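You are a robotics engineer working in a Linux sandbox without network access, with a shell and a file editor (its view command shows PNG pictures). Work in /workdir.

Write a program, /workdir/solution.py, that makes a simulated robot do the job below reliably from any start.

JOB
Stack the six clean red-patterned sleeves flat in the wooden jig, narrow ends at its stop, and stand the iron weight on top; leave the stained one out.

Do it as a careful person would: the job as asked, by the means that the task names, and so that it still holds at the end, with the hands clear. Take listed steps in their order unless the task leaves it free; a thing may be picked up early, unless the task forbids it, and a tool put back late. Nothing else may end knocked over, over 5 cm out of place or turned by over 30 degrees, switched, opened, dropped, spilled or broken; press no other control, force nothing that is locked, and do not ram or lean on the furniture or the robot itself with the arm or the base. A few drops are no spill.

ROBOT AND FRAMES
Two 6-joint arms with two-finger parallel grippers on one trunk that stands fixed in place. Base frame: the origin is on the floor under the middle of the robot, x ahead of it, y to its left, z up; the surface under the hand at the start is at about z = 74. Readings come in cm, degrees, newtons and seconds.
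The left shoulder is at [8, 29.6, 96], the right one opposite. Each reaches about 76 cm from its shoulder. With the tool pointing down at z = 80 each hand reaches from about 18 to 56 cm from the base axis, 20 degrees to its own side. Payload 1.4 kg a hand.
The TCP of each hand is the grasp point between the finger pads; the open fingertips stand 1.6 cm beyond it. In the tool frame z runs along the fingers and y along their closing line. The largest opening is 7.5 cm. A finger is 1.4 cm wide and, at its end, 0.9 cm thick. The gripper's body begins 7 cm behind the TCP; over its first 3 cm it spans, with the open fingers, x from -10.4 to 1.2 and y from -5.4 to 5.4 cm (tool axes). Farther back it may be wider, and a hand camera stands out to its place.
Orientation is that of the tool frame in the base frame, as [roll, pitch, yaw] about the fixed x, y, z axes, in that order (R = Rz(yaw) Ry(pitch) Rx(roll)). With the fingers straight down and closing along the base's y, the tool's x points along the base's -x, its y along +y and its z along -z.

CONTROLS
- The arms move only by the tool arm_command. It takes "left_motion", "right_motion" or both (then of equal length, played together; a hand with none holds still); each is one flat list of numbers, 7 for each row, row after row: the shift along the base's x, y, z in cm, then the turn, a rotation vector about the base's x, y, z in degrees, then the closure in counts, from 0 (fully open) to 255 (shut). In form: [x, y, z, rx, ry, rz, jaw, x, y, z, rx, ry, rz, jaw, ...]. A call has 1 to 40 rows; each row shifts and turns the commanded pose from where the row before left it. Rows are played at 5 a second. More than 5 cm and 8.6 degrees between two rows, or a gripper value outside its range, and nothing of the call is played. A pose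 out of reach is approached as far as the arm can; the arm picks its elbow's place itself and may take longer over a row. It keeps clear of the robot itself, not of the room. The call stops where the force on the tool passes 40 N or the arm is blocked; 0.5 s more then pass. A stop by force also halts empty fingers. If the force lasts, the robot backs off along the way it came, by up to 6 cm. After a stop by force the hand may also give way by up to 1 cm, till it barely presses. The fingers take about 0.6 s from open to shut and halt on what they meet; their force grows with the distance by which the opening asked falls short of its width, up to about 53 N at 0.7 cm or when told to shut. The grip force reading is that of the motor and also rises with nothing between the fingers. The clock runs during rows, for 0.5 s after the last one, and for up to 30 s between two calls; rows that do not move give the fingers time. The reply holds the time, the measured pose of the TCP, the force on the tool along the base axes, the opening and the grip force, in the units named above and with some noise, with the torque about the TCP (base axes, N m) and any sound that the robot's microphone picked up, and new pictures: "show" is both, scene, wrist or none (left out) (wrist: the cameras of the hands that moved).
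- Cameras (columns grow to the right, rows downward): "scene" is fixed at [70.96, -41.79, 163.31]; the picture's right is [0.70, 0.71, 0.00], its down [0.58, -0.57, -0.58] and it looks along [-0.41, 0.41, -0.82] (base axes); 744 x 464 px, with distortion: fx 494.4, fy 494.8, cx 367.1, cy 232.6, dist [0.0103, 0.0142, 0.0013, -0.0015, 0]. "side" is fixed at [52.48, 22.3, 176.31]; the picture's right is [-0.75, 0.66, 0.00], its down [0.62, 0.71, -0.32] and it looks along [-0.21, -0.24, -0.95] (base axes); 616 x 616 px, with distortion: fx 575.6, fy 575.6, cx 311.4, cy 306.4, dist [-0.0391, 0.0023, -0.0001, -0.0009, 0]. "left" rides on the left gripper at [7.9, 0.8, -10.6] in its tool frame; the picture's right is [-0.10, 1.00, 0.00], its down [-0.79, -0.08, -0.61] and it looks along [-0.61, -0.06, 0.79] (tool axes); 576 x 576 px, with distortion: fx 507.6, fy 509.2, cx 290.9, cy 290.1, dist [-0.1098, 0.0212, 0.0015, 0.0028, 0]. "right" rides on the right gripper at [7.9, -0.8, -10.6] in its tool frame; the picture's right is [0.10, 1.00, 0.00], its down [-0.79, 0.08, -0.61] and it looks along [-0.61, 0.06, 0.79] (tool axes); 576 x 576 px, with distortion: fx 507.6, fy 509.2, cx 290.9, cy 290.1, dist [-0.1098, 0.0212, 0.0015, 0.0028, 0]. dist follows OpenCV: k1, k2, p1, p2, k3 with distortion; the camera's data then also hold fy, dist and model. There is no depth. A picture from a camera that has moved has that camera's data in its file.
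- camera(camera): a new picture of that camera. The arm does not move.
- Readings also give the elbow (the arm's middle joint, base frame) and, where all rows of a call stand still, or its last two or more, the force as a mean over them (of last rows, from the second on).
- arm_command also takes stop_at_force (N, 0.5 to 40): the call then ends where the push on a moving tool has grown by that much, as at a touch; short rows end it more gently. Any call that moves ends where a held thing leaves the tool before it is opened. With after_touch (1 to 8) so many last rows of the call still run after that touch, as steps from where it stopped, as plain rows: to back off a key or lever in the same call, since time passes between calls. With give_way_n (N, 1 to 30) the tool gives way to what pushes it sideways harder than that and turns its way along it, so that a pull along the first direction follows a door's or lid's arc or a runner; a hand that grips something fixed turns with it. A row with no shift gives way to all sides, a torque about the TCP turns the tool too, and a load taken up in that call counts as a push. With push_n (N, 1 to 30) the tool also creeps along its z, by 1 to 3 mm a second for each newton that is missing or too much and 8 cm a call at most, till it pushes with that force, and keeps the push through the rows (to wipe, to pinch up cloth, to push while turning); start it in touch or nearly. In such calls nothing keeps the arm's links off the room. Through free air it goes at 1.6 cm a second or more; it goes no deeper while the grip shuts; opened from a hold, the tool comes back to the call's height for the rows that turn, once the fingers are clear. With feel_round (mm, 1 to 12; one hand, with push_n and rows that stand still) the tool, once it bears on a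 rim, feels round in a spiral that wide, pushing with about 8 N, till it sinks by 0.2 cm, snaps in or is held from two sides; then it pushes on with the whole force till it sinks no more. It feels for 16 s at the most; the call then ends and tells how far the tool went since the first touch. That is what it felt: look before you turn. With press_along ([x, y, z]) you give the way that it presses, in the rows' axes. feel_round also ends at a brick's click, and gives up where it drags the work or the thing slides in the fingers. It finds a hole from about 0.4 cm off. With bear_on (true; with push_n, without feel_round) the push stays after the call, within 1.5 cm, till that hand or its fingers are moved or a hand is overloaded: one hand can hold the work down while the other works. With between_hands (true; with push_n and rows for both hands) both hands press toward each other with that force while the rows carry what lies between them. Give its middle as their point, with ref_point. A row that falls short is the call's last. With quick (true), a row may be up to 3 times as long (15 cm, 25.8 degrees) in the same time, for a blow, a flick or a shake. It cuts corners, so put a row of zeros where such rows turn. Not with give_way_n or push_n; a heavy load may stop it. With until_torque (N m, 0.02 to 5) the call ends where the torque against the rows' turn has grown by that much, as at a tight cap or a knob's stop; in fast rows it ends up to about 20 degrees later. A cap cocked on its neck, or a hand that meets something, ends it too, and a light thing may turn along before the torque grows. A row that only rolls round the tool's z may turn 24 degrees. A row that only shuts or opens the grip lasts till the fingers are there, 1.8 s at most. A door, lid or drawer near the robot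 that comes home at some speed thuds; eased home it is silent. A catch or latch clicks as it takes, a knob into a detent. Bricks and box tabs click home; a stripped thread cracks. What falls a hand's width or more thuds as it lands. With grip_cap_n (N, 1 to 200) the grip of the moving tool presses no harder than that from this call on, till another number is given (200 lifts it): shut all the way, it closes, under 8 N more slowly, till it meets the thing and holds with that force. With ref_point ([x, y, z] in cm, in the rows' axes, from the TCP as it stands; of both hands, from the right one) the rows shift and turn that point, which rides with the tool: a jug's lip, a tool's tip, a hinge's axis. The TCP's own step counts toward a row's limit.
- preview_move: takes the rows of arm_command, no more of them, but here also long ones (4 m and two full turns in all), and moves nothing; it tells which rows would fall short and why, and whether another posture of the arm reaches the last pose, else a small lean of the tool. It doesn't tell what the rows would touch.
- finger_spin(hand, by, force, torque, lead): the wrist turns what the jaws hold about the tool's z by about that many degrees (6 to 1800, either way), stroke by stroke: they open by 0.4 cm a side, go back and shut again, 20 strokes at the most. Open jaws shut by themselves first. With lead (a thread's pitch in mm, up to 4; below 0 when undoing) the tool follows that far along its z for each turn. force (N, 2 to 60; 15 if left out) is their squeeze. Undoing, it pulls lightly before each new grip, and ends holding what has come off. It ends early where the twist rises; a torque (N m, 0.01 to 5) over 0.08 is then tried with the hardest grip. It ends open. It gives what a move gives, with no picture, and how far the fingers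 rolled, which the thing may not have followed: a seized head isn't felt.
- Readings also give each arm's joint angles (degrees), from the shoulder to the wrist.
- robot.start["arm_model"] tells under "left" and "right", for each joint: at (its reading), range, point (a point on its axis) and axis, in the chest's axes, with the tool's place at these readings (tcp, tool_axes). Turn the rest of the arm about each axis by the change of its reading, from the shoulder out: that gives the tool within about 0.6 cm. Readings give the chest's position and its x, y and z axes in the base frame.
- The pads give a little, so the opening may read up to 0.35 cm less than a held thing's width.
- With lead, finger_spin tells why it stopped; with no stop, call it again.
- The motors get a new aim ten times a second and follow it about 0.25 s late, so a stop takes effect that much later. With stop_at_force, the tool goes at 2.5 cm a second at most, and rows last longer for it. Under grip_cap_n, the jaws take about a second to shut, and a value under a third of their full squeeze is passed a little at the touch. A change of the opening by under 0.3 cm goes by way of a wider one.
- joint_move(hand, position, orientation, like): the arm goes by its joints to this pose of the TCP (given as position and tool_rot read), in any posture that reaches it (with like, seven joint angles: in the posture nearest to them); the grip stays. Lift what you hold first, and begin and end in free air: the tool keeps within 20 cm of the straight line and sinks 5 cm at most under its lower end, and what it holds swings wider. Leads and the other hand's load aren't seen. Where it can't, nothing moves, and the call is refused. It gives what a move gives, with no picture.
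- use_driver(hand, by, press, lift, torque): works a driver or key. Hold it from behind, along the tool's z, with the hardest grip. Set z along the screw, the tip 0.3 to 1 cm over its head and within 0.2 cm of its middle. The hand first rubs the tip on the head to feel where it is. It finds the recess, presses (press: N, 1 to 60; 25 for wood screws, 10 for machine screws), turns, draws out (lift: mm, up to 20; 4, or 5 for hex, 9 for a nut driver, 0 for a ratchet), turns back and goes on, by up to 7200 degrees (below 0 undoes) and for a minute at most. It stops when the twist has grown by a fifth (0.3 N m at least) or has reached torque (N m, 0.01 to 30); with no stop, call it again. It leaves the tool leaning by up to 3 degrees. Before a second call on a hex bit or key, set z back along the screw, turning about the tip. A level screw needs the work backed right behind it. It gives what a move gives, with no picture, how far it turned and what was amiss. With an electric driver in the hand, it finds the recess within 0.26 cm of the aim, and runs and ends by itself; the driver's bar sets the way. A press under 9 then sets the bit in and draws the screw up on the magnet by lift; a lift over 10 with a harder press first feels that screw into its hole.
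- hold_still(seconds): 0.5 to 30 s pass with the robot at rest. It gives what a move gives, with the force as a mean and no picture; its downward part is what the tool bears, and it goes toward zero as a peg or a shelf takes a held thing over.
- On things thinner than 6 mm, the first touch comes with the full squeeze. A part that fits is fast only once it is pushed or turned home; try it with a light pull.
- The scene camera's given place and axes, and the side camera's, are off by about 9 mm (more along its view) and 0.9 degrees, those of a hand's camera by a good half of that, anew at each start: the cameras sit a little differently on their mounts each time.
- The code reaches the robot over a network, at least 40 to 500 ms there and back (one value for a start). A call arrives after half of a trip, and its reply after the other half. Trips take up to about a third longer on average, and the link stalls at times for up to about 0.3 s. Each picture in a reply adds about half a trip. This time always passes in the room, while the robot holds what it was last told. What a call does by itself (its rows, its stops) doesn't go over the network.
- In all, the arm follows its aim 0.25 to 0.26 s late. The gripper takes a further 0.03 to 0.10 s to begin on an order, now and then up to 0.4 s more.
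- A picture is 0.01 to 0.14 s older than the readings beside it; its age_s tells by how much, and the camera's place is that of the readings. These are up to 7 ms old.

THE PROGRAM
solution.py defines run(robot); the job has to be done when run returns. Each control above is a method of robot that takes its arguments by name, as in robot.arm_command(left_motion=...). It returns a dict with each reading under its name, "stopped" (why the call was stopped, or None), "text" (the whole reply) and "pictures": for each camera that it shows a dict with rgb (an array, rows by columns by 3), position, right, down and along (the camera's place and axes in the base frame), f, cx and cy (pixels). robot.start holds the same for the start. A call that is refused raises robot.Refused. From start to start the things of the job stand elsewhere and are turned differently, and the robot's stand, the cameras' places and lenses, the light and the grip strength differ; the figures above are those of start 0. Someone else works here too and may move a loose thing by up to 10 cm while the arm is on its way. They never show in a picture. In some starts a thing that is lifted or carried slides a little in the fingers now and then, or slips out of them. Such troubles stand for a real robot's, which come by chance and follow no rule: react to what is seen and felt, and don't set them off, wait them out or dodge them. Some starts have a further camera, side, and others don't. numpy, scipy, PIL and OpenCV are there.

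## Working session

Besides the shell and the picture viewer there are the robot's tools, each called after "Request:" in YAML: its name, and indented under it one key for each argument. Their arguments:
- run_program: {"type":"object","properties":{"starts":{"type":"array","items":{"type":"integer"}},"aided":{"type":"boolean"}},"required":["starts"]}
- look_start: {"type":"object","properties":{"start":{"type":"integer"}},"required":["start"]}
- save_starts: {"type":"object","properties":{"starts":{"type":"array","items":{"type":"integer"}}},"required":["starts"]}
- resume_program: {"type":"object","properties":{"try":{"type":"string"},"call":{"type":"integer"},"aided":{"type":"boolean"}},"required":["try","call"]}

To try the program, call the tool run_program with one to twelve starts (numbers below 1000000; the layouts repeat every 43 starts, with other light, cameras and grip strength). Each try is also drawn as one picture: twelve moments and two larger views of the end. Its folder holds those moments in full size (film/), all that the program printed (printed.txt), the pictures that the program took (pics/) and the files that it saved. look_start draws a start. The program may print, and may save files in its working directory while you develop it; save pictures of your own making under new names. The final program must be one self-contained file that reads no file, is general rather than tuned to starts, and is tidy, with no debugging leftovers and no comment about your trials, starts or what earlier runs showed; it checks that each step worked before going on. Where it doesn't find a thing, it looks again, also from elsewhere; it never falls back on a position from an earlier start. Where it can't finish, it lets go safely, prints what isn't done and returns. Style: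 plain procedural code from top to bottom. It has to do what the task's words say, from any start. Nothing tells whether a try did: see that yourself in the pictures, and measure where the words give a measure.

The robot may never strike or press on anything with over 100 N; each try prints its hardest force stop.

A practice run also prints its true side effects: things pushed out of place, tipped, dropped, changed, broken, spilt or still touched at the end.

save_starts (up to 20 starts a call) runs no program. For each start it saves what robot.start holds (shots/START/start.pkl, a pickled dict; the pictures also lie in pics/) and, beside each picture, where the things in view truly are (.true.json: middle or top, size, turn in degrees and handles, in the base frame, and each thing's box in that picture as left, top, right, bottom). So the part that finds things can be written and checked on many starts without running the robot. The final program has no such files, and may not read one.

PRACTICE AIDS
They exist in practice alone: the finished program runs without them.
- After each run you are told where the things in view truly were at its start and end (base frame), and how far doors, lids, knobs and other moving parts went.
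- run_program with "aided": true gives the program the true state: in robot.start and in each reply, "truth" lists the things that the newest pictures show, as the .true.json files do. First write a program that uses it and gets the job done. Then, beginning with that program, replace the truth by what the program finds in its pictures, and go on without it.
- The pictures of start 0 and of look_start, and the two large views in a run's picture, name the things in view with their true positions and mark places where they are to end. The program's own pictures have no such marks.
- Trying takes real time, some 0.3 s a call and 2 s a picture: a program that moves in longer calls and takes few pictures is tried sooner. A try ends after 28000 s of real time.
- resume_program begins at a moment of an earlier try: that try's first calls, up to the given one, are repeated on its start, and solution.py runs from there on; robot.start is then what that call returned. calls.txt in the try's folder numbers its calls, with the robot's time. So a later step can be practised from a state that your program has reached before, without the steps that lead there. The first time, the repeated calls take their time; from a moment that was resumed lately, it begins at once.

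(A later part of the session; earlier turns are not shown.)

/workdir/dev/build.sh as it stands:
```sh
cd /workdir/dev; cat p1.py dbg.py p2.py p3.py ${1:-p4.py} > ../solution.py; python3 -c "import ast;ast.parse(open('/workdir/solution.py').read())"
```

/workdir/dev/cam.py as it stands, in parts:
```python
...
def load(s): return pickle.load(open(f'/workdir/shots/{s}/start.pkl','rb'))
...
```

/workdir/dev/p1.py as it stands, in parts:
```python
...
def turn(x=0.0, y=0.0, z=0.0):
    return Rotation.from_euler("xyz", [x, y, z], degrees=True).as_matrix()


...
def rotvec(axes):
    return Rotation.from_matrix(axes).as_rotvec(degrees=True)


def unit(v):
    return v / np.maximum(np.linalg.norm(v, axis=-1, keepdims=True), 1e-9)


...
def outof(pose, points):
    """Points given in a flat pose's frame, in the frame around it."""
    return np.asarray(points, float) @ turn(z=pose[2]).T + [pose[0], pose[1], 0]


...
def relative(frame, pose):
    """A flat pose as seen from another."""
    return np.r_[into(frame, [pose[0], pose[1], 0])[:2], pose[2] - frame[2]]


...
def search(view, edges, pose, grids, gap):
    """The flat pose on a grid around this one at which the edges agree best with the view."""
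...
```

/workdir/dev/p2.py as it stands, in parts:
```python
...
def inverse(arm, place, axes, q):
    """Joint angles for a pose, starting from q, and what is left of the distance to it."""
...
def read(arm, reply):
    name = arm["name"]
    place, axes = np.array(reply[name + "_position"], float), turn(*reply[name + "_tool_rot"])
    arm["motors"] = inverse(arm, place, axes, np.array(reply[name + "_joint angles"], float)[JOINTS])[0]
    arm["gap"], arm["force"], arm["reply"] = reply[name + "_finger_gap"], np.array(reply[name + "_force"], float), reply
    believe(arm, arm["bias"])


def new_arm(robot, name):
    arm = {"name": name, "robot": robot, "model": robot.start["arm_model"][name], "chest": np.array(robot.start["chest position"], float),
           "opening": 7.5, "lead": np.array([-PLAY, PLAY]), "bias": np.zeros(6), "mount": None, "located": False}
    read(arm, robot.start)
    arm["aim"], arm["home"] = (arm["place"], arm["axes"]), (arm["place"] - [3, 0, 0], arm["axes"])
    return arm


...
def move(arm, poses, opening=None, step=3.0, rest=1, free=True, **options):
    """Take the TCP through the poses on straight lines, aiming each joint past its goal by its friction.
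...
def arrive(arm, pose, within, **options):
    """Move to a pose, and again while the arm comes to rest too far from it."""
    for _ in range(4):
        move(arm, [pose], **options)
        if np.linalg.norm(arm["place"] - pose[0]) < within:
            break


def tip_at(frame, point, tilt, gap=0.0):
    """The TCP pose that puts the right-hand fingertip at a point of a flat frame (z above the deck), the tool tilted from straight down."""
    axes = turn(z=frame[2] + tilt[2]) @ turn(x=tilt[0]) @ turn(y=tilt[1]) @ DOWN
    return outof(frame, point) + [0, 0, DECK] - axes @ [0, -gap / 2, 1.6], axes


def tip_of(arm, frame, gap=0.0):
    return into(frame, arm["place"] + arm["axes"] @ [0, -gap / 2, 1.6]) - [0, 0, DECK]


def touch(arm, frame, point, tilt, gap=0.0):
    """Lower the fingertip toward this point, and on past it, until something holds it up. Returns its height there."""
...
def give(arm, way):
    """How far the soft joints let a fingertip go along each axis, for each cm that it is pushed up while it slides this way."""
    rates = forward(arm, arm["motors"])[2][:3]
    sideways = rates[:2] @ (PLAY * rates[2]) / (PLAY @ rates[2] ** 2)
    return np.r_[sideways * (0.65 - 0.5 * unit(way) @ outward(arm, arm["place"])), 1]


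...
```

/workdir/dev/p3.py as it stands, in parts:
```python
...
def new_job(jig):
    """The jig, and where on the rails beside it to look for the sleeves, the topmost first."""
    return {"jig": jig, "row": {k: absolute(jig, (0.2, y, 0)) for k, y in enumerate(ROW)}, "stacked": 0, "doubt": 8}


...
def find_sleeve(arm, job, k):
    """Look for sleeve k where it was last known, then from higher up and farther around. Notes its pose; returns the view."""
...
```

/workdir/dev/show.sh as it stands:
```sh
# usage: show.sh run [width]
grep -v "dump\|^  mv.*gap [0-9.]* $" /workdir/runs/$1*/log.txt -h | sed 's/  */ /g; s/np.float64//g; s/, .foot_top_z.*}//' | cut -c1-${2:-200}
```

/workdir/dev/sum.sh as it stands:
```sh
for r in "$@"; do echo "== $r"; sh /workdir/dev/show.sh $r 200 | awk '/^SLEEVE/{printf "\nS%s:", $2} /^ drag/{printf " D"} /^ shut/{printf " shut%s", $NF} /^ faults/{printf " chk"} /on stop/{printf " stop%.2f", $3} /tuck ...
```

View /workdir/dev/a.png

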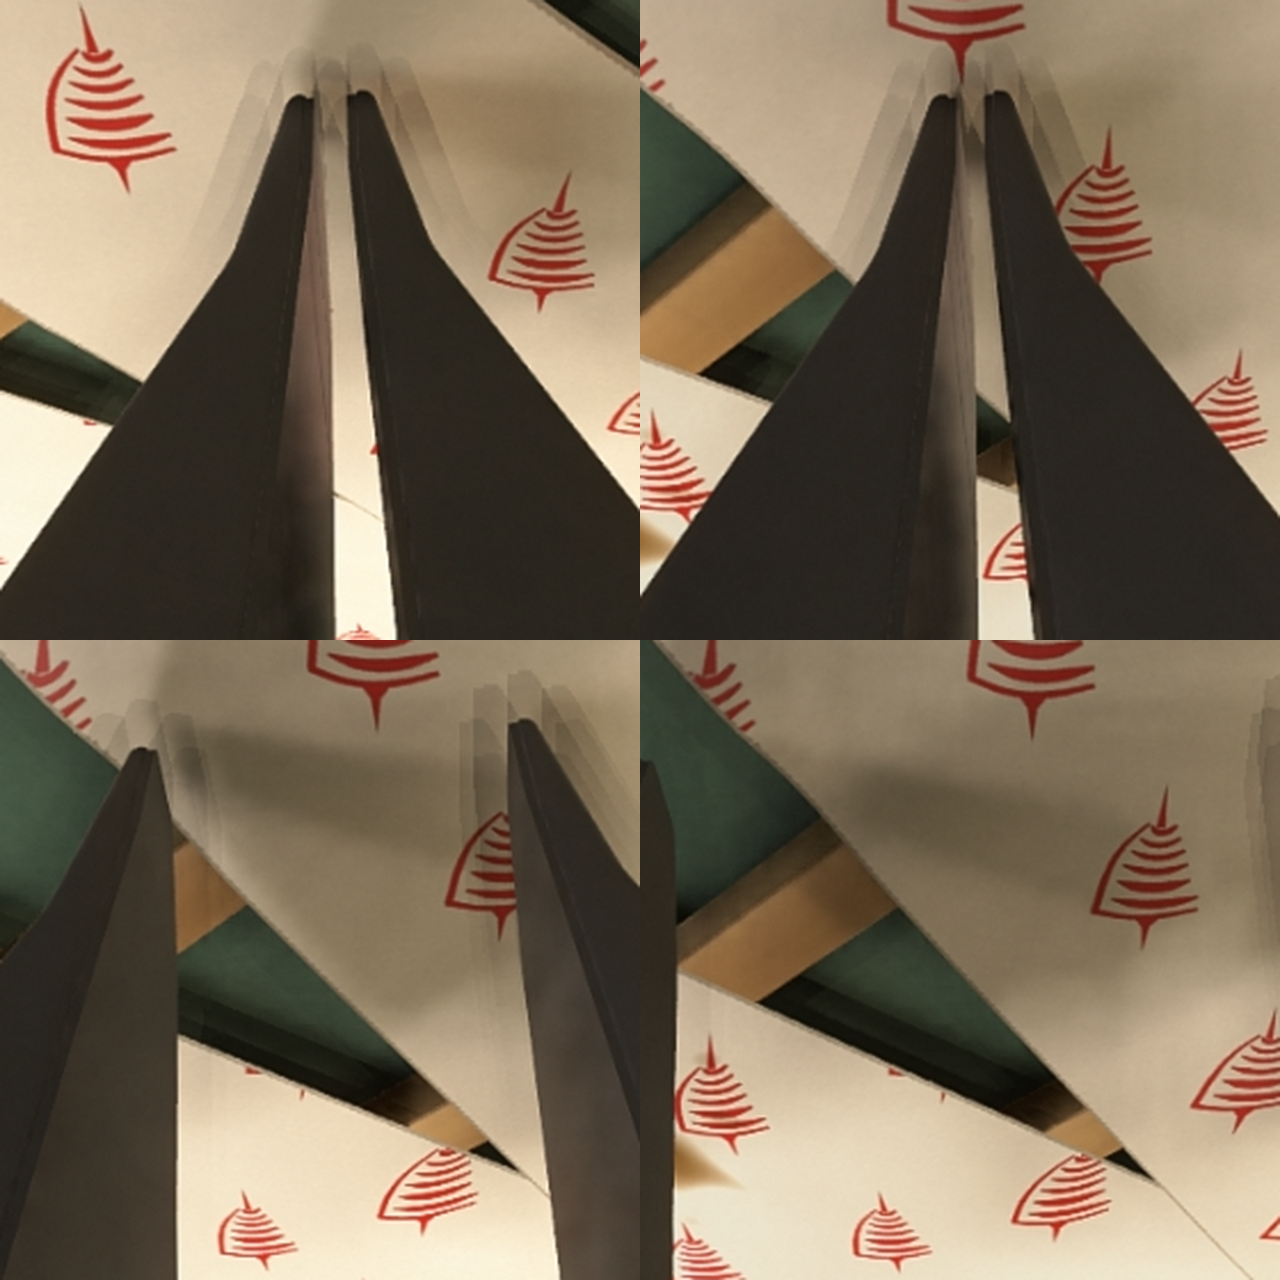

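View /workdir/runs/067_start58/film.png

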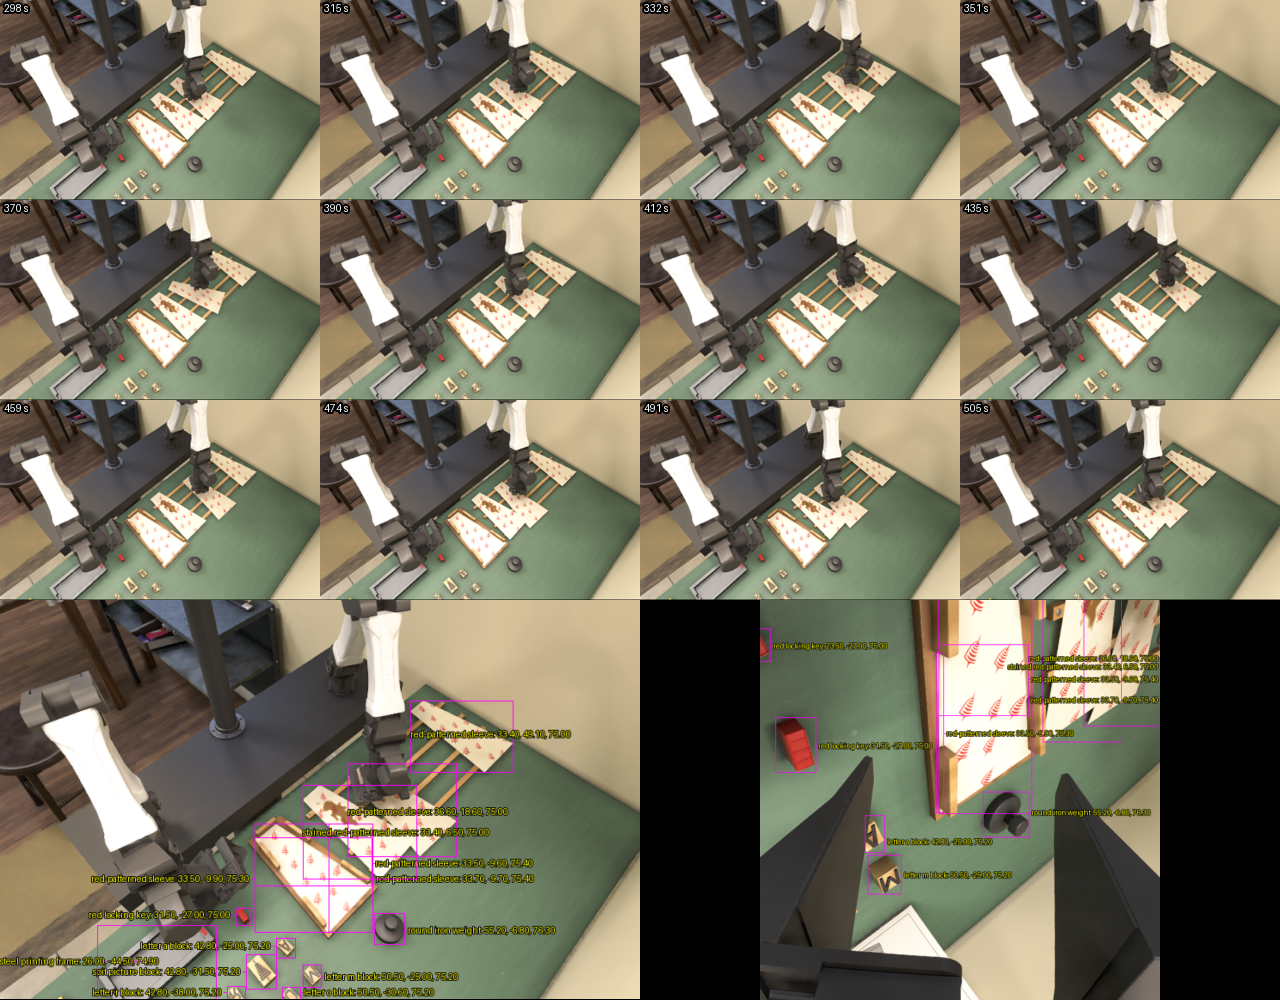

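```bash
cd /workdir; python3 - <<'EOF'
from PIL import Image
P='runs/067_start58/pics/'
print(Image.open(P+'323_scene.png').size)
ims=[Image.open(P+n).crop((300,0,560,300)).resize((650,750),Image.LANCZOS) for n in ('311_scene.png','323_scene.png')]
o=Image.new('RGB',(1300,750))
for k,i in enumerate(ims): o.paste(i,(k*650,0))
o.save('dev/a.png')
import pickle
s=pickle.load(open('shots/15/start.pkl','rb'))
print(s['arm_model']['left'])
EOF
tail -8 runs/067_start58/calls.txt; grep -n "311\|312" runs/067_start58/calls.txt
```

```text
(744, 464)
{'at': [7.84, 3.22, 0.0, 89.39, 87.0, 90.31, 7.72], 'range': [[-148.0, 173.0], [-88.0, 118.0], [0.0, 0.0], [2.0, 175.0], [-88.0, 88.0], [2.0, 178.0], [-118.0, 118.0]], 'point': [[6.0, 30.0, -4.09], [7.98, 29.72, 0.0], [7.98, 29.72, 0.0], [9.45, 29.52, 26.36], [33.97, 26.14, 31.23], [37.93, 25.6, 23.86], [34.04, 26.16, 20.31]], 'axis': [[0.0, 0.0, -1.0], [0.1365, 0.9906, 0.0], [0.0, 0.0, 0.0], [0.1365, 0.9906, 0.0], [0.1365, 0.9906, 0.0], [0.9906, -0.1365, 0.0067], [-0.0074, -0.0045, 1.0]], 'slides': [False, False, False, False, False, False, False], 'tcp': [29.74, 26.22, 7.17], 'tool_axes': [[-1.0, 0.0021, -0.0074], [0.0021, 1.0, 0.0045], [0.0074, 0.0045, -1.0]]}
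278 491.2 s camera
279 491.6 s camera
280 493.2 s arm_command
281 495.8 s arm_command
282 498.3 s arm_command
283 499.7 s arm_command
284 501.2 s arm_command
285 505.3 s arm_command
```

View /workdir/dev/a.png

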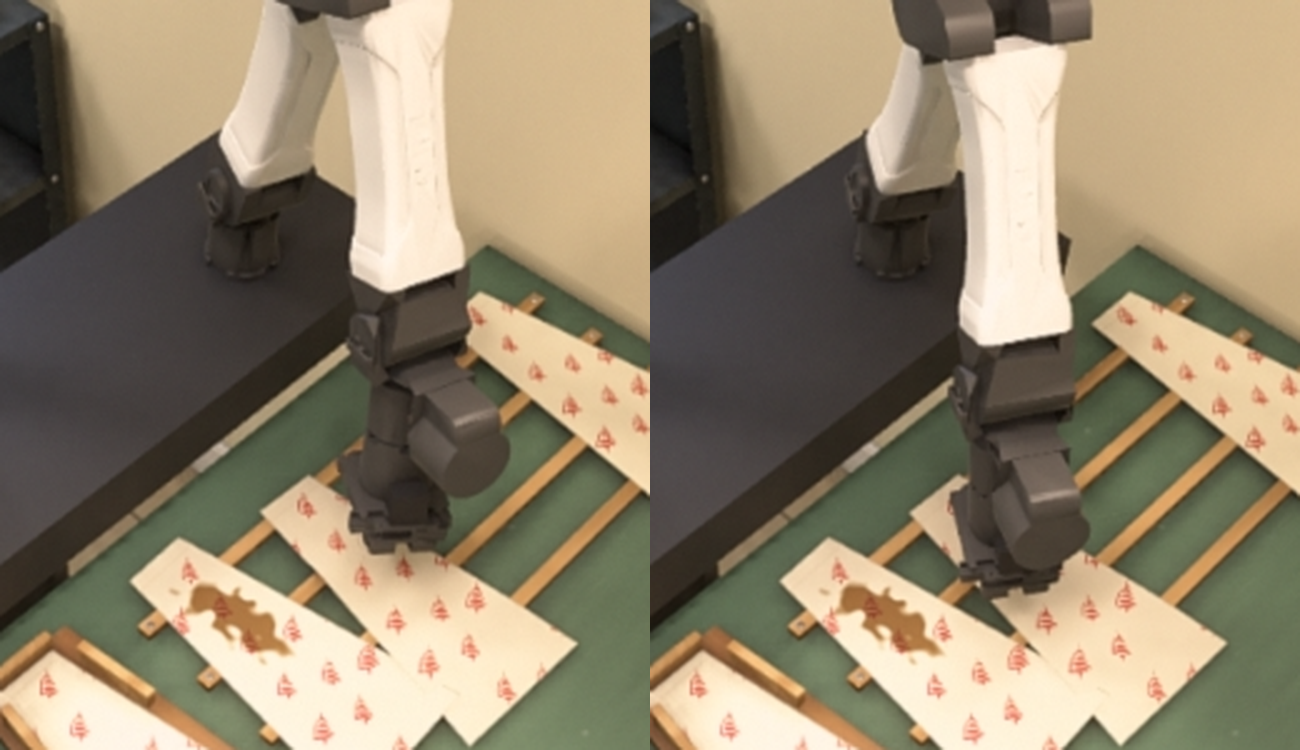

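```bash
cd /workdir; cat > dev/t_snag.py <<'EOF'


def state(arm, tag, low):
    q = inverse(arm, *arm["aim"], arm["motors"])[0] - arm["motors"]
    print('    %-12s' % tag, 'moved', arm["place"] - low[0], 'turned', rotvec(arm["axes"] @ low[1].T), 'F', arm["force"], 'T', arm["reply"]["left_torque"], 'lag', q, 'gap', arm["gap"], (arm["reply"]["stopped"] or '')[:60])


def sheet(robot):
    r = robot.camera(camera="scene")
    print('    sheet', [(t["centre"], t["corners"], t["top_z"]) for t in r.get("truth", []) if "sleeve" in t["name"] and 12 < t["centre"][1] < 40])


def run(robot):
    right, left = new_arm(robot, "right"), new_arm(robot, "left")
    jig = np.array([19.7, -9.7, 0.0])
    job = dict(new_job(jig), doubt=3.5, stacked=4)
    job["row"] = {2: np.array([19.15, 5.7, 0.5]), 5: np.array([19.35, 18.1, 1.2]), 6: np.array([19.7, 49.0, 0.4])}
    move(left, [(left["place"] + [2, 0, 6], left["axes"])], 7.5, rest=2, show="wrist")
    find_sleeve(left, job, 5)
    arm = left
    events = 0
    for n in range(40):
        press = 1.7
        if n % 4 == 0 and n:
            try:
                find_sleeve(left, job, 5)
            except Unfinished:
                return
        start = job["row"][5]
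        rel = relative(jig, start)
        sign = 1 if rel[1] < 33 else -1
        way = np.array([np.clip(-rel[0] - 0.8, -1, 1) - 0.8, 9.0 * sign, 0])
        crossing = rel[1] + (11 - rel[0]) * np.tan(np.radians(rel[2]))
        point = outof(jig, (11.4, crossing + 1.5 * sign, 0))
        frame = np.array([point[0], point[1], 0])
        tilt = (0, -8, -38)
        off = turn(z=-38) @ turn(y=-8) @ [0.2, 0, 0]
        x, y, z = off
        move(arm, [tip_at(frame, (x, y, z + 5), tilt)], 0, rest=0)
        arrive(arm, tip_at(frame, (x, y, z + 1.5), tilt), 0.5)
        z = touch(arm, frame, (x, y, z - 1.1), tilt)
        f0 = arm["force"][2]
        ahead = -press * give(arm, way)
        x, y = tip_of(arm, frame)[:2]
        worst, fz = 0, 0
        for share in (0.2, 0.4, 0.6, 0.8, 1):
            place, axes = tip_at(frame + share * way, (x, y, z), tilt)
            ok = move(arm, [(place + ahead, axes)], step=1.2, free=False)
            short = (place - arm["place"]) * [1, 1, 0]
            worst, fz = max(worst, np.hypot(*arm["force"][:2])), max(fz, arm["force"][2])
            if not ok or np.hypot(*arm["force"][:2]) > 16:
                break
            ahead += 0.7 * short
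        job["row"][5] = start + (arm["place"] - tip_at(frame, (x, y, z), tilt)[0]) * [1, 1, 0]
        low = arm["place"], arm["axes"]
        print(n, 'touch %.1f level %.2f Fz %.1f Fxy %.1f ok %d' % (f0, z, fz, worst, ok), 'tip', tip_of(arm, jig), 'share', share)
        snag = not ok or worst > 16
        if snag:
            state(arm, 'snag', low)
            sheet(robot)
        move(arm, [(low[0] + [0, 0, 2.5], axes)], step=2, free=False)
        if snag or arm["place"][2] - low[0][2] < 1:
            state(arm, 'lift', low)
        if arm["place"][2] - low[0][2] < 1:
            events += 1
            sheet(robot)
            robot.hold_still(seconds=2)
            move(arm, [], free=False)
            state(arm, 'waited', low)
            if events < 3:
                target = arm["place"] * [1, 1, 0] + [0, 0, 75.5]
                for off_, tl in (((3, -13, 7), (62, 0, -14)), ((6, -10, 4), (70, -15, -7))):
                    move(right, [tip_at(np.r_[target[:2], 0], off_, tl)], 7.5, rest=2, show="wrist")
                move(right, [tip_at(np.r_[target[:2], 0], (0, -25, 14), (40, 0, -14))])
            u = unit(way)
            side = np.array([u[1], -u[0], 0]) * sign
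            for tag, d, o in (('relax', [0, 0, 0], 0), ('back', -2 * u + [0, 0, 0.7], 0), ('up', [0, 0, 2.5], 0), ('out', 2 * side + [0, 0, 0.7], 0), ('in', -2 * side + [0, 0, 0.7], 0), ('up', [0, 0, 2.5], 0),
                              ('open 1', [0, 0, 2.5], 1), ('shut', [0, 0, 2.5], 0), ('open 3', [0, 0, 2.5], 3), ('open 7', [0, 0, 2.5], 7.5), ('back', -2.5 * u + [0, 0, 1], 7.5), ('shut', [0, 0, 2.5], 0)):
                move(arm, [(low[0] + d, low[1])], o, step=1.2, rest=3, free=False)
                state(arm, tag, low)
                if arm["place"][2] - low[0][2] > 1.5:
                    break
            else:
                sheet(robot)
                return
            move(arm, [(arm["place"] + [0, 0, 3], axes)], step=2)
            sheet(robot)
            try:
                find_sleeve(left, job, 5)
            except Unfinished:
                return
EOF
sh dev/build.sh t_snag.py
```

```text
(no output)
```

Request:
resume_program:
  try: "065_start58"
  call: 158
  aided: true

```text
start 58: the program ran to its end; ended at 677 s after 227 calls; force stops 0; side effects: none; picture: runs/068_start58/film.png
truly, at the start (base frame, cm): red-patterned sleeve middle [33.4, 49.2, 75.0]; red-patterned sleeve middle [33.7, 41.9, 75.0]; red-patterned sleeve middle [34.0, 35.1, 75.0]; red-patterned sleeve middle [33.4, 27.9, 75.0]; red-patterned sleeve middle [34.0, 13.9, 75.0]; red-patterned sleeve middle [33.4, 6.8, 75.0]; round iron weight middle [55.2, -6.8, 76.3], turned -95.0 degrees; steel printing frame middle [26.0, -44.5, 74.9], turned -90.0 degrees; red locking key middle [31.5, -27.0, 75.0], turned -98.0 degrees; letter r block middle [42.8, -38.0, 75.2], turned -96.0 degrees; red locking key middle [23.5, -27.0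, 75.0], turned -83.0 degrees; spit picture block middle [42.8, -31.5, 75.2], turned -2.0 degrees; letter a block middle [42.8, -25.0, 75.2], turned -87.0 degrees; letter a block middle [50.5, -36.1, 75.2], turned 88.0 degrees; letter s block middle [50.5, -41.7, 75.2], turned -93.0 degrees; letter o block middle [50.5, -30.6, 75.2], turned -85.0 degrees
truly, at the end (base frame, cm): red-patterned sleeve middle [33.4, 49.1, 75.0]; red-patterned sleeve middle [29.9, 12.1, 75.5]; red-patterned sleeve middle [33.7, -9.7, 75.4]; red-patterned sleeve middle [33.5, -9.6, 75.4]; red-patterned sleeve middle [33.5, -9.9, 75.3]; red-patterned sleeve middle [33.5, -9.6, 75.2]; round iron weight middle [55.2, -6.8, 76.3], turned -95.0 degrees; red locking key middle [23.5, -27.0, 75.0], turned -83.0 degrees; red locking key middle [31.5, -27.0, 75.0], turned -98.0 degrees; letter a block middle [42.8, -25.0, 75.2], turned -87.0 degrees; spit picture block middle [42.8, -31.5, 75.2], turned -2.0 degrees; steel printing frame middle [26.0, -44.5, 74.9], turned -90.0 degrees; letter r block middle [42.8, -38.0, 75.2], turned -96.0 degrees; stained red-patterned sleeve middle [32.7, 3.9, 75.1]; letter m block middle [50.5, -25.0, 75.2], turned -94.0 degrees; letter o block middle [50.5, -30.6, 75.2], turned -85.0 degrees
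0 touch 20.0 level 0.33 Fz 22.7 Fxy 9.4 ok 1 tip [11.11 38.39  0.4 ] share 1
1 touch 20.0 level 0.33 Fz 23.3 Fxy 19.7 ok 1 tip [10.78 32.06  0.3 ] share 0.6
    snag         moved [0. 0. 0.] turned [ 0. -0. -0.] F [-8.6 17.7 22.3] T [0.15, 0.01, -0.32] lag [ 3.42  6.31 -1.27 -6.25 -5.6   5.67] gap 0.0 
    sheet [([32.0, 24.6, 75.0], [[18.3, 27.3, 74.9], [18.3, 21.7, 74.9], [45.0, 18.6, 75.0], [45.0, 30.6, 75.0]], 75.2)]
    lift         moved [1.19 0.32 2.81] turned [-5.3  -0.82  1.43] F [-0.2  0.6 -1.8] T [-0.08, -0.04, 0.08] lag [-0.06  0.67 -0.5   0.95 -1.53 -0.17] gap 0.0 
2 touch 19.8 level 0.36 Fz 21.7 Fxy 9.1 ok 1 tip [12.19 22.69  0.52] share 1
3 touch 18.0 level 0.41 Fz 18.4 Fxy 7.7 ok 1 tip [12.85 35.49  0.1 ] share 1
4 touch 20.6 level 0.39 Fz 23.1 Fxy 10.6 ok 1 tip [ 9.81 25.09  0.27] share 1
5 touch 18.6 level 0.45 Fz 18.9 Fxy 7.4 ok 1 tip [13.01 36.58 -0.21] share 1
6 touch 22.5 level 0.34 Fz 23.2 Fxy 10.6 ok 1 tip [10.23 25.34  0.31] share 1
7 touch 18.2 level 0.44 Fz 20.1 Fxy 6.5 ok 1 tip [12.98 37.38 -0.07] share 1
8 touch 20.9 level 0.41 Fz 22.5 Fxy 9.4 ok 1 tip [10.6  25.3   0.45] share 1
9 touch 17.2 level 0.48 Fz 18.8 Fxy 7.4 ok 1 tip [12.35 37.2   0.5 ] share 1
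10 touch 20.9 level 0.41 Fz 22.6 Fxy 8.8 ok 1 tip [10.77 25.62  0.45] share 1
11 touch 18.8 level 0.48 Fz 20.6 Fxy 8.0 ok 1 tip [12.18 37.    0.47] share 1
12 touch 19.8 level 0.35 Fz 24.9 Fxy 10.3 ok 1 tip [10.82 26.36  0.36] share 1
13 touch 20.4 level 0.39 Fz 20.9 Fxy 7.8 ok 1 tip [12.39 38.4   0.37] share 1
14 touch 21.1 level 0.34 Fz 23.5 Fxy 10.2 ok 1 tip [11.22 26.84  0.36] share 1
15 touch 19.7 level 0.40 Fz 20.0 Fxy 7.5 ok 1 tip [12.49 38.5   0.44] share 1
16 touch 20.9 level 0.33 Fz 24.0 Fxy 9.6 ok 1 tip [11.62 27.43  0.43] share 1
17 touch 20.7 level 0.40 Fz 22.9 Fxy 8.1 ok 1 tip [13.12 39.31 -0.25] share 1
18 touch 21.9 level 0.35 Fz 23.9 Fxy 10.2 ok 1 tip [10.52 27.84  0.32] share 1
19 touch 19.7 level 0.41 Fz 24.4 Fxy 7.5 ok 1 tip [12.35 39.69  0.44] share 1
20 touch 19.5 level 0.20 Fz 22.9 Fxy 9.8 ok 1 tip [10.34 28.92  0.15] share 1
21 touch 17.3 level 0.31 Fz 19.3 Fxy 9.4 ok 1 tip [11.57 19.57  0.36] share 1
22 touch 15.7 level 0.35 Fz 12.7 Fxy 7.9 ok 1 tip [12.92 31.23 -0.09] share 1
23 touch 17.9 level 0.27 Fz 22.8 Fxy 9.6 ok 1 tip [11.02 19.84  0.37] share 1
```

```bash
cd /workdir; cat runs/068_start58/printed.txt | sed 's/  */ /g' | cut -c1-230; ls runs/068_start58/pics | grep right.png | tr '\n' ' '
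```

```text
0 touch 20.0 level 0.33 Fz 22.7 Fxy 9.4 ok 1 tip [11.11 38.39 0.4 ] share 1
1 touch 20.0 level 0.33 Fz 23.3 Fxy 19.7 ok 1 tip [10.78 32.06 0.3 ] share 0.6
 snag moved [0. 0. 0.] turned [ 0. -0. -0.] F [-8.6 17.7 22.3] T [0.15, 0.01, -0.32] lag [ 3.42 6.31 -1.27 -6.25 -5.6 5.67] gap 0.0 
 sheet [([32.0, 24.6, 75.0], [[18.3, 27.3, 74.9], [18.3, 21.7, 74.9], [45.0, 18.6, 75.0], [45.0, 30.6, 75.0]], 75.2)]
 lift moved [1.19 0.32 2.81] turned [-5.3 -0.82 1.43] F [-0.2 0.6 -1.8] T [-0.08, -0.04, 0.08] lag [-0.06 0.67 -0.5 0.95 -1.53 -0.17] gap 0.0 
2 touch 19.8 level 0.36 Fz 21.7 Fxy 9.1 ok 1 tip [12.19 22.69 0.52] share 1
3 touch 18.0 level 0.41 Fz 18.4 Fxy 7.7 ok 1 tip [12.85 35.49 0.1 ] share 1
4 touch 20.6 level 0.39 Fz 23.1 Fxy 10.6 ok 1 tip [ 9.81 25.09 0.27] share 1
5 touch 18.6 level 0.45 Fz 18.9 Fxy 7.4 ok 1 tip [13.01 36.58 -0.21] share 1
6 touch 22.5 level 0.34 Fz 23.2 Fxy 10.6 ok 1 tip [10.23 25.34 0.31] share 1
7 touch 18.2 level 0.44 Fz 20.1 Fxy 6.5 ok 1 tip [12.98 37.38 -0.07] share 1
8 touch 20.9 level 0.41 Fz 22.5 Fxy 9.4 ok 1 tip [10.6 25.3 0.45] share 1
9 touch 17.2 level 0.48 Fz 18.8 Fxy 7.4 ok 1 tip [12.35 37.2 0.5 ] share 1
10 touch 20.9 level 0.41 Fz 22.6 Fxy 8.8 ok 1 tip [10.77 25.62 0.45] share 1
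11 touch 18.8 level 0.48 Fz 20.6 Fxy 8.0 ok 1 tip [12.18 37. 0.47] share 1
12 touch 19.8 level 0.35 Fz 24.9 Fxy 10.3 ok 1 tip [10.82 26.36 0.36] share 1
13 touch 20.4 level 0.39 Fz 20.9 Fxy 7.8 ok 1 tip [12.39 38.4 0.37] share 1
14 touch 21.1 level 0.34 Fz 23.5 Fxy 10.2 ok 1 tip [11.22 26.84 0.36] share 1
15 touch 19.7 level 0.40 Fz 20.0 Fxy 7.5 ok 1 tip [12.49 38.5 0.44] share 1
16 touch 20.9 level 0.33 Fz 24.0 Fxy 9.6 ok 1 tip [11.62 27.43 0.43] share 1
17 touch 20.7 level 0.40 Fz 22.9 Fxy 8.1 ok 1 tip [13.12 39.31 -0.25] share 1
18 touch 21.9 level 0.35 Fz 23.9 Fxy 10.2 ok 1 tip [10.52 27.84 0.32] share 1
19 touch 19.7 level 0.41 Fz 24.4 Fxy 7.5 ok 1 tip [12.35 39.69 0.44] share 1
20 touch 19.5 level 0.20 Fz 22.9 Fxy 9.8 ok 1 tip [10.34 28.92 0.15] share 1
21 touch 17.3 level 0.31 Fz 19.3 Fxy 9.4 ok 1 tip [11.57 19.57 0.36] share 1
22 touch 15.7 level 0.35 Fz 12.7 Fxy 7.9 ok 1 tip [12.92 31.23 -0.09] share 1
23 touch 17.9 level 0.27 Fz 22.8 Fxy 9.6 ok 1 tip [11.02 19.84 0.37] share 1
```

```bash
cd /workdir; cat > dev/dragstat.py <<'EOF'
import re,glob,numpy as np,sys,pickle
def nums(s): return [float(v) for v in re.findall(r'-?\d+\.?\d*(?:e[-+]?\d+)?', s)]
rows=[]
for f in sorted(glob.glob('runs/0*/log.txt')):
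    if int(f[5:8]) not in [int(a) for a in sys.argv[1:]]: continue
    L=open(f).read().replace('np.float64','').split('\n')
    jig=None
    try: jig=pickle.load(open(f[:-7]+'d03.pkl','rb'))[1]['jig']
    except Exception as e: continue
    pose=None
    for i,l in enumerate(L):
        if l.startswith('   sleeve'): pose=nums(l)[1:4]
        if l.startswith('   drag') and L[i+1].split()[1]=='l':
            d=nums(l); j=i+1; F=[]; S=[]; tl=None
            while j<len(L) and not L[j].startswith('   sleeve'):
                if L[j].startswith('  mv'): lastF=nums(L[j].split('F')[1].split('gap')[0]); lastE=nums(L[j].split('err')[1])[:3]
                elif 'touch' in L[j]: tF=lastF; tl=nums(L[j])
                elif 'short' in L[j]: F.append(lastF+lastE)
                j+=1
            if j>=len(L) or not F: continue
            after=nums(L[j])[1:4]; F=np.array(F)
            mid=np.array([jig[0]+pose[0]+d[3], jig[1]+pose[1]+d[1]/2+d[4]])
            dist=np.hypot(mid[0]-6,mid[1]-30)
            rows.append((dist,tF[2],tl[2],tl[3],F[:,2].mean(),F[:,5].mean(),d[1],after[1]-pose[1]-d[1],pose[2],after[2]-pose[2],after[0]-pose[0]-d[0],len(F)))
r=np.array(rows); print(len(r))
np.set_printoptions(precision=2,suppress=True,linewidth=200)
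print('dist n | touchF  level(min,mean,max) k | Fz depth | yerr sd | dyaw mean sd max | xerr mean sd')
for lo,hi in ((20,26),(26,29),(29,32),(32,36),(36,40),(40,45),(45,60)):
    s=r[(r[:,0]>=lo)&(r[:,0]<hi)]
    if len(s): print(lo,hi,len(s),'| %.1f (%.2f %.2f %.2f) k %.1f | Fz %.1f sd %.1f depth %.2f | %.2f %.2f | %.1f %.1f %.1f | %.2f %.2f'%(s[:,1].mean(),s[:,2].min(),s[:,2].mean(),s[:,2].max(),np.median((s[:,1]-2.5)/(s[:,2]-s[:,3])),s[:,4].mean(),s[:,4].std(),s[:,5].mean(),s[:,7].mean(),s[:,7].std(),s[:,9].mean(),s[:,9].std(),np.abs(s[:,9]).max(),s[:,10].mean(),s[:,10].std()))
EOF
python3 dev/dragstat.py 61 62 63 64 65
```

```text
203
dist n | touchF  level(min,mean,max) k | Fz depth | yerr sd | dyaw mean sd max | xerr mean sd
20 26 33 | 18.1 (-0.60 0.01 1.09) k 14.6 | Fz 11.9 sd 2.3 depth 0.91 | 0.15 0.45 | 0.1 2.3 10.4 | -0.27 0.49
26 29 19 | 18.4 (-0.54 0.20 1.13) k 12.8 | Fz 12.3 sd 2.7 depth 1.04 | -0.05 0.80 | 0.0 1.8 4.5 | -0.29 0.63
29 32 34 | 14.3 (-0.41 0.15 1.25) k 9.7 | Fz 10.9 sd 2.7 depth 1.12 | -0.48 0.98 | 2.2 5.1 19.1 | 0.06 0.43
32 36 45 | 10.5 (-0.53 -0.04 1.29) k 7.7 | Fz 9.5 sd 2.2 depth 1.23 | -0.22 0.90 | 1.5 3.5 14.2 | 0.22 0.38
36 40 41 | 8.7 (-0.64 -0.15 0.49) k 6.8 | Fz 7.1 sd 2.0 depth 1.25 | 0.10 0.82 | -1.0 4.4 14.6 | 0.24 0.60
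40 45 24 | 7.7 (-0.51 -0.16 0.66) k 6.3 | Fz 5.1 sd 1.6 depth 1.25 | -0.17 0.49 | -1.7 4.4 15.2 | 0.32 0.42
45 60 7 | 6.6 (-0.46 -0.22 0.05) k 4.8 | Fz 4.0 sd 1.0 depth 1.24 | -0.38 0.62 | 0.7 3.2 5.0 | 0.06 0.33
```

```bash
cd /workdir; cat > dev/laystat.py <<'EOF'
import re,glob,numpy as np,sys,pickle
def nums(s): return [float(v) for v in re.findall(r'-?\d+\.?\d*(?:e[-+]?\d+)?', s)]
for f in sorted(glob.glob('runs/0*/log.txt')):
    if int(f[5:8]) not in [int(a) for a in sys.argv[1:]]: continue
    L=[l for l in open(f).read().replace('np.float64','').split('\n') if 'dump' not in l and 'HELD' not in l and 'TRUE' not in l]
    jig=pickle.load(open(f[:-7]+'d03.pkl','rb'))[1]['jig']
    out=[]
    for i,l in enumerate(L):
        if l.startswith('  mv r') and re.search(r'gap (1\.9|2\.0)\d* $',l) and i>8:
            e=nums(L[i-1].split('err')[1])[:3]
            j=i
            while j<len(L) and not L[j].startswith('   faults'): j+=1
            if j>=len(L): continue
            v=nums(L[j]); k=j
            while k<len(L) and not L[k].startswith(('SLEEVE','   scene')): k+=1
            nd=sum(1 for m in L[j:k] if m.startswith('   drag') and ('(7, 0' in m or '(12, 0' in m))
            out.append('%5.2f/%5.2f%s%s'%(e[0],np.median(v[4:]),'D'*nd+' '*(2-nd),'T' if max(v[:4])>0.3 else ' '))
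    print(f[5:-8].ljust(12),jig.round(1),' '.join(out))
EOF
python3 dev/laystat.py 61 62 65; sh dev/sum.sh 065_start43 065_start46 | cut -c1-200
```

```text
061_start15  [18.9 -9.  -0.5]  0.05/ 1.25D    0.40/ 1.35D    0.40/ 2.05D    0.46/ 1.75DDD   0.53/ 2.05D    0.12/ 1.15D  
062_start12  [ 19.6 -24.    0. ] -0.11/-0.05     0.02/ 0.05     0.13/ 0.45     0.05/ 0.35     0.04/ 0.25     0.08/ 0.45   
062_start13  [29.3 -9.6  0.5]  0.02/-0.15     0.21/ 0.15    -0.08/-0.05     0.13/ 0.65D    0.02/ 0.05     0.18/ 0.25   
062_start19  [ 24.  -25.1   0.5] -0.02/-0.05     0.08/ 0.15    -0.05/ 0.05    -0.01/ 0.05     0.00/ 0.15     0.32/ 0.25   
062_start3   [ 19.3 -14.3   0. ] -0.01/-0.05    -0.07/ 0.35     0.03/ 0.05    -0.07/ 0.05     0.67/ 0.45     0.32/ 0.05   
065_start43  [ 24.1 -19.4   1. ] -0.03/-0.15     0.08/-0.05    -0.04/-0.15     0.02/ 0.05     0.26/-0.15     0.10/-0.05   
065_start44  [ 29.4 -19.3  -0.5]  0.02/-0.15    -0.05/ 0.15     0.10/ 0.05     0.06/ 0.25    -0.01/ 0.15     0.06/ 0.25   
065_start45  [ 19.4 -24.4   0.5] -0.06/ 0.25    -0.06/ 0.35     0.19/ 0.35     0.18/ 0.75D    0.13/ 0.15     0.10/ 0.25   
065_start46  [ 18.8 -14.8   1. ] -0.16/ 0.15    -0.02/ 0.85  T  0.03/ 0.75  T  0.09/ 0.65  T  0.04/ 0.65  T -0.16/ 0.45D T
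065_start47  [24.2 -9.4  0. ] -0.09/-0.15     0.04/ 0.05     0.01/-0.15    -0.10/-0.15     0.05/-0.05     0.01/ 0.25   
065_start48  [ 29.4 -24.4   0.5] -0.05/-0.05    -0.01/ 0.15     0.05/-0.05     0.26/ 0.15    -0.07/ 0.25     0.04/ 0.15   
065_start51  [ 19.2 -19.4   0. ]  0.93/ 0.65D    0.30/ 0.65D    0.86/ 0.15     0.28/ 0.25     0.32/ 0.35     0.98/ 0.85D  
065_start52  [ 29.3 -14.5   0. ]  0.01/-0.15     0.03/ 0.05     0.33/ 0.05    -0.08/ 0.05     0.07/ 0.05     0.24/ 0.15   
065_start56  [29.4 -9.5  0. ]  0.07/-0.15     0.16/ 0.35    -0.01/-0.05     0.04/-0.05    -0.13/-0.05     0.08/ 0.35   
065_start57  [ 24.5 -14.3  -0.5]  0.07/-0.05     0.04/ 0.15     0.14/ 0.05     0.20/ 0.25     0.16/ 0.25     0.15/ 0.25   
065_start58  [19.  -9.2  0.5]  0.07/ 0.25     0.05/ 0.15    -0.03/ 0.05     0.12/ 0.15   
065_start62  [ 24.2 -25.    0. ] -0.34/ 0.15    -0.16/ 0.35     0.08/ 0.05     0.06/ 0.05    -0.01/ 0.25     0.09/ 0.25   
== 065_start43

S0: shut0.16 chk stop0.00
S1: shut0.15 chk stop0.00
S2: D D RESYNC
S3: shut0.18 chk stop0.00
S4: D D RESYNC shut0.16 chk stop0.00
S5: D D D RESYNC D RESYNC shut0.15 chk stop0.00
S6: D D D D RESYNC shut0.16 chk stop0.00 D D RESYNC
W: knob knob
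W:
== 065_start46

S0: shut0.12 chk stop0.00
S1: shut0.14 chk chk stop0.00
S2: D D RESYNC
S3: shut0.15 chk chk stop0.00
S4: D D shut0.16 chk chk stop0.00
S5: D D D D shut0.16 chk chk stop0.00
S6: D D D D shut0.15 chk chk D chk stop0.00 D D
W: RESYNC knob knob
W: knob knob
W:
```

```bash
cd /workdir; grep -v dump runs/065_start43/log.txt | sed 's/  */ /g; s/np.float64//g' | grep -B2 -A1 RESYNC | cut -c1-330 | head -24; echo; grep -v dump runs/065_start46/log.txt | sed 's/  */ /g; s/np.float64//g' | cut -c1-190 | awk '/^SLEEVE 1/{p=1} /^SLEEVE 2/{p=0} p'; ls runs/065_start46 | grep check | tr '\n' ' '
```

```text
 sleeve 2 [-0.23 15.85 1.35] [ 0.02 0.03 -0.01 -0.07 0.08 -0.01] 297 [0.99 1.01] blot 11.1875
 mv l t 116.7 err [ 0.36 -4.68 -2.09] [ 0.15 -0.77 -6.05] F [-1.6 -0.5 -3.5] gap 7.45 
 RESYNC 5.14 ['left hand out of reach, approached as far as the arm can: row 12 (row 12: joint 4 at its end (1 is at the shoulder); short by 1.9 cm and 3.0 degrees)']
SLEEVE 3
--
 sleeve 4 [-0.11 30.65 1.84] [0.03 0.15 0. 0.19 0.15 0.06] 229 [0.99 1. ] blot 0.0
 mv l t 192.3 err [ 0.03 -0.84 -0.86] [ 0.14 -0.89 -2.27] F [-5.9 -1.6 -3.7] gap 7.51 
 RESYNC 1.2 ['left hand out of reach, approached as far as the arm can: row 10 (row 10: joint 4 at its end (1 is at the shoulder); short by 1.9 cm and 2.0 degrees)']
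 mv r t 196.0 err [-0.16 0.05 -0.03] [ 0.1 -0.28 0.42] F [-4.5 -3.9 1.9] gap 7.51 
--
 sleeve 5 [-0.17 29.46 3.05] [ 0.03 0.08 -0.02 0.37 0.16 0.06] 184 [0.84 0.84] blot 0.0
 mv l t 281.9 err [-0.95 -1.44 -1.37] [ 0.23 -0.66 -3.23] F [-6.8 -1.4 -4.6] gap 7.52 
 RESYNC 2.2 ['left hand out of reach, approached as far as the arm can: row 10 (row 10: joint 4 at its end (1 is at the shoulder); short by 2.5 cm and 3.0 degrees)']
 mv r t 285.6 err [-0.23 0.07 -0.14] [-0.22 -0.05 0.27] F [-4. -3.9 1.8] gap 7.49 
--
 sleeve 5 [-0.88 30.39 1.98] [0.03 0.14 0.02 0.24 0.19 0.09] 230 [1. 1.03] blot 0.0
 mv l t 308.5 err [-1.07 -1.69 -1.32] [-0.04 -0.6 -1.79] F [-6. -1.2 -3.2] gap 7.46 
 RESYNC 2.39 ['left hand out of reach, approached as far as the arm can: row 9 (row 9: joint 4 at its end (1 is at the shoulder); short by 1.7 cm and 2.0 degrees)']
 mv r t 312.2 err [ 0.08 -0. 0.03] [-0.11 0.23 -0.1 ] F [-3.8 -4.7 1.6] gap 7.49 
--
 sleeve 6 [-0.63 30.85 1.05] [0.04 0.14 0.04 0.08 0.25 0.04] 232 [0.99 1.02] blot 0.0
 mv l t 409.5 err [ 0.44 -1.08 -0.56] [ 0.69 -2.64 -1.1 ] F [-6. -2.2 -4.4] gap 7.48 
 RESYNC 1.29 ['left hand out of reach, approached as far as the arm can: row 10 (row 10: joint 4 at its end (1 is at the shoulder); short by 1.4 cm and 2.0 degrees)']
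 mv r t 413.2 err [-0.24 -0.03 -0.08] [ 0.26 -0.09 -0.12] F [-4.2 -4.1 1.4] gap 7.48 

SLEEVE 1
 mv r t 49.3 err [0.09 0.22 0.36] [ 0.37 -0.48 0.04] F [-3.8 -4.3 2. ] gap 7.51 
 cam [ 0. 0. -0.] [-0.11 -0.08 0.53 -0.02 0.52 -0.35] 106 0.95
 sleeve 1 [ 0.07 22.77 -1.41] [ 0. -0. 0.02 -0.01 0.05 -0.01] 107 [0.99 0.99] blot 0.0
 mv r t 52.2 err [ 0.08 -0.11 -0.07] [-0.31 -0.44 -0.32] F [-3.4 -4.5 2.7] gap 3.42 
 mv r t 54.0 err [0.17 0.24 0.41] [ 0.55 -0.13 0.09] F [0.6 0. 3.4] gap 3.42 
 touch [ 0.18 0.26 -1. ] -1.4
 mv r t 55.6 err [ 0.01 -0.21 -0.44] [-0.4 0.58 -0.07] F [ 3.7 3.5 -3.5] gap 3.42 
 slid [-0.02 -1.43 0.02]
 mv r t 57.3 err [-0.02 -0.07 0.08] [ 0.22 0.16 -0.11] F [-3.1 -4.4 1. ] gap 3.42 
 slid [-0.03 -0.46 0.38]
 mv r t 58.7 err [0.14 0.28 0.37] [ 0.45 -0.28 -0.14] F [-4.5 -5.2 1.8] gap 3.42 
 slid [0.15 0.7 0.56]
 mv r t 60.2 err [0.06 0.02 0.05] [ 0.16 -0.3 0.18] F [-2.8 -5.1 2.2] gap 3.42 
 slid [0.07 1.53 0.22]
 mv r t 62.6 err [-0.38 -0.32 -0.49] [-1.26 0.66 0.08] F [0.4 1.4 2.7] gap 3.42 
 shut 15.5 [15.31 -2.19 1.21] 0.14
 mv r t 66.6 err [0.34 0.25 0.49] [ 1.1 -1.42 -0.15] F [ 2.4 4. -2.8] gap 0.14 
 mv r t 68.2 err [ 0.32 -0.03 -0.07] [-0.56 -0.11 -1.84] F [ 4.5 1. -4.1] gap 0.14 
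 mv r t 69.9 err [ 0.64 -0.1 -0.33] [-1.15 -0.17 -1.64] F [-4.6 2.1 1.4] gap 0.14 
 mv r t 72.8 err [-0.11 0.06 -0.2 ] [0.41 0.4 0.15] F [ 0. -1.3 2.1] gap 0.14 
 mv r t 74.2 err [-0.02 -0. -0.01] [-0.01 -0.04 -0.17] F [ 2.3 -2.7 -4.1] gap 0.14 
 mv r t 78.4 err [ 0.24 -0.05 0.05] [-0.29 -0.16 0.14] F [ 1.2 2.2 -3.5] gap 2.06 
 cam [ 0. 0. -0.] [-0.29 -0.25 0.28 0.03 0.51 0.46] 131 0.8
 cam [-0.3 0. -0. ] [ 1.85 0.5 -1.2 5.07 4.41 5.24] 125 0.7
 cam [1.5 0. 4. ] [ 0.44 0.55 -1.33 5.5 5.34 2.34] 128 0.7
 mv r t 81.7 err [ 0.12 -0.08 0.02] [ 0.24 -0.73 0.19] F [ 3.9 -2.3 -1. ] gap 7.47 
 cam [ 0. 0. -0.] [-1.2 -0.96 -0.03 -0.46 0.41 0.75] 388 0.9
 seen [16 8 15 16]
 faults [0.14 0.99 0.05 0.12] [2.65 2.05 1.55 1.15 0.85 0.65 0.55 0.45 0.35]
 mv r t 84.7 err [-0.34 -0.13 -0.01] [-0.45 0.11 -0.02] F [-0.3 -0.6 3.1] gap 0.0 
 mv r t 86.4 err [-0.16 0. -0.09] [ 0.44 0.16 -0.2 ] F [-0.1 1. 2.5] gap 0.0 
 touch [-0.17 0.02 -1.89] -1.8
 mv r t 87.6 err [-0.11 0.08 0.05] [0.24 0.15 0.08] F [-6.2 -1.9 3.5] gap 0.0 
 touch [-0.11 0.09 -2.26] -2.3
 mv r t 88.9 err [-0.11 0.06 0.54] [0.14 0.14 0.06] F [-4.3 -0.6 8. ] gap 0.0 
 touch [-0.11 0.07 -2.27] -2.8
 mv r t 90.8 err [ 0.02 -0. -0.02] [ 0.08 -0.16 -0.15] F [-4.3 -2.1 1.6] gap 0.0 
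 mv r t 92.7 err [-0.2 -0.03 -0.07] [0.03 0.24 0.04] F [-5.1 -2.6 1.9] gap 0.0 
 mv r t 94.3 err [-0.13 -0.02 -0.08] [-0.12 0.34 -0.09] F [-5.1 -2.7 1.9] gap 0.0 
 mv r t 96.0 err [0.46 0.24 0.12] [ 0.89 -1.11 0.05] F [-0.8 0.7 -2.8] gap 0.0 
 mv r t 98.9 err [ 0.02 -0.02 0.12] [-0.06 -0.44 -0.06] F [4.7 0.7 0.3] gap 7.5 
 cam [ 0. 0. -0.] [-0.09 0. -0.05 0.07 0.47 0.43] 401 0.94
 seen [12 8 13 16]
 faults [0. 0.08 0.02 0.09] [0.05 0.05 0.15 0.15 0.15 0.15 0.15 0.15 0.15]
 mv r t 101.3 err [ 0.08 0.1 -0.03] [ 0.21 -0.1 -0.16] F [-3.8 -0.6 0.8] gap 7.5 
 cam [ 0. 0. -0.] [-0.43 0.02 -0.21 -0.71 -0.75 -0.24] 394 0.98
 seen [19]
 on stop 0.0
v02_check.jpg v06_check.jpg v07_check.jpg v15_check.jpg v16_check.jpg v23_check.jpg v24_check.jpg v33_check.jpg v34_check.jpg v46_check.jpg v47_check.jpg v48_check.jpg 
```

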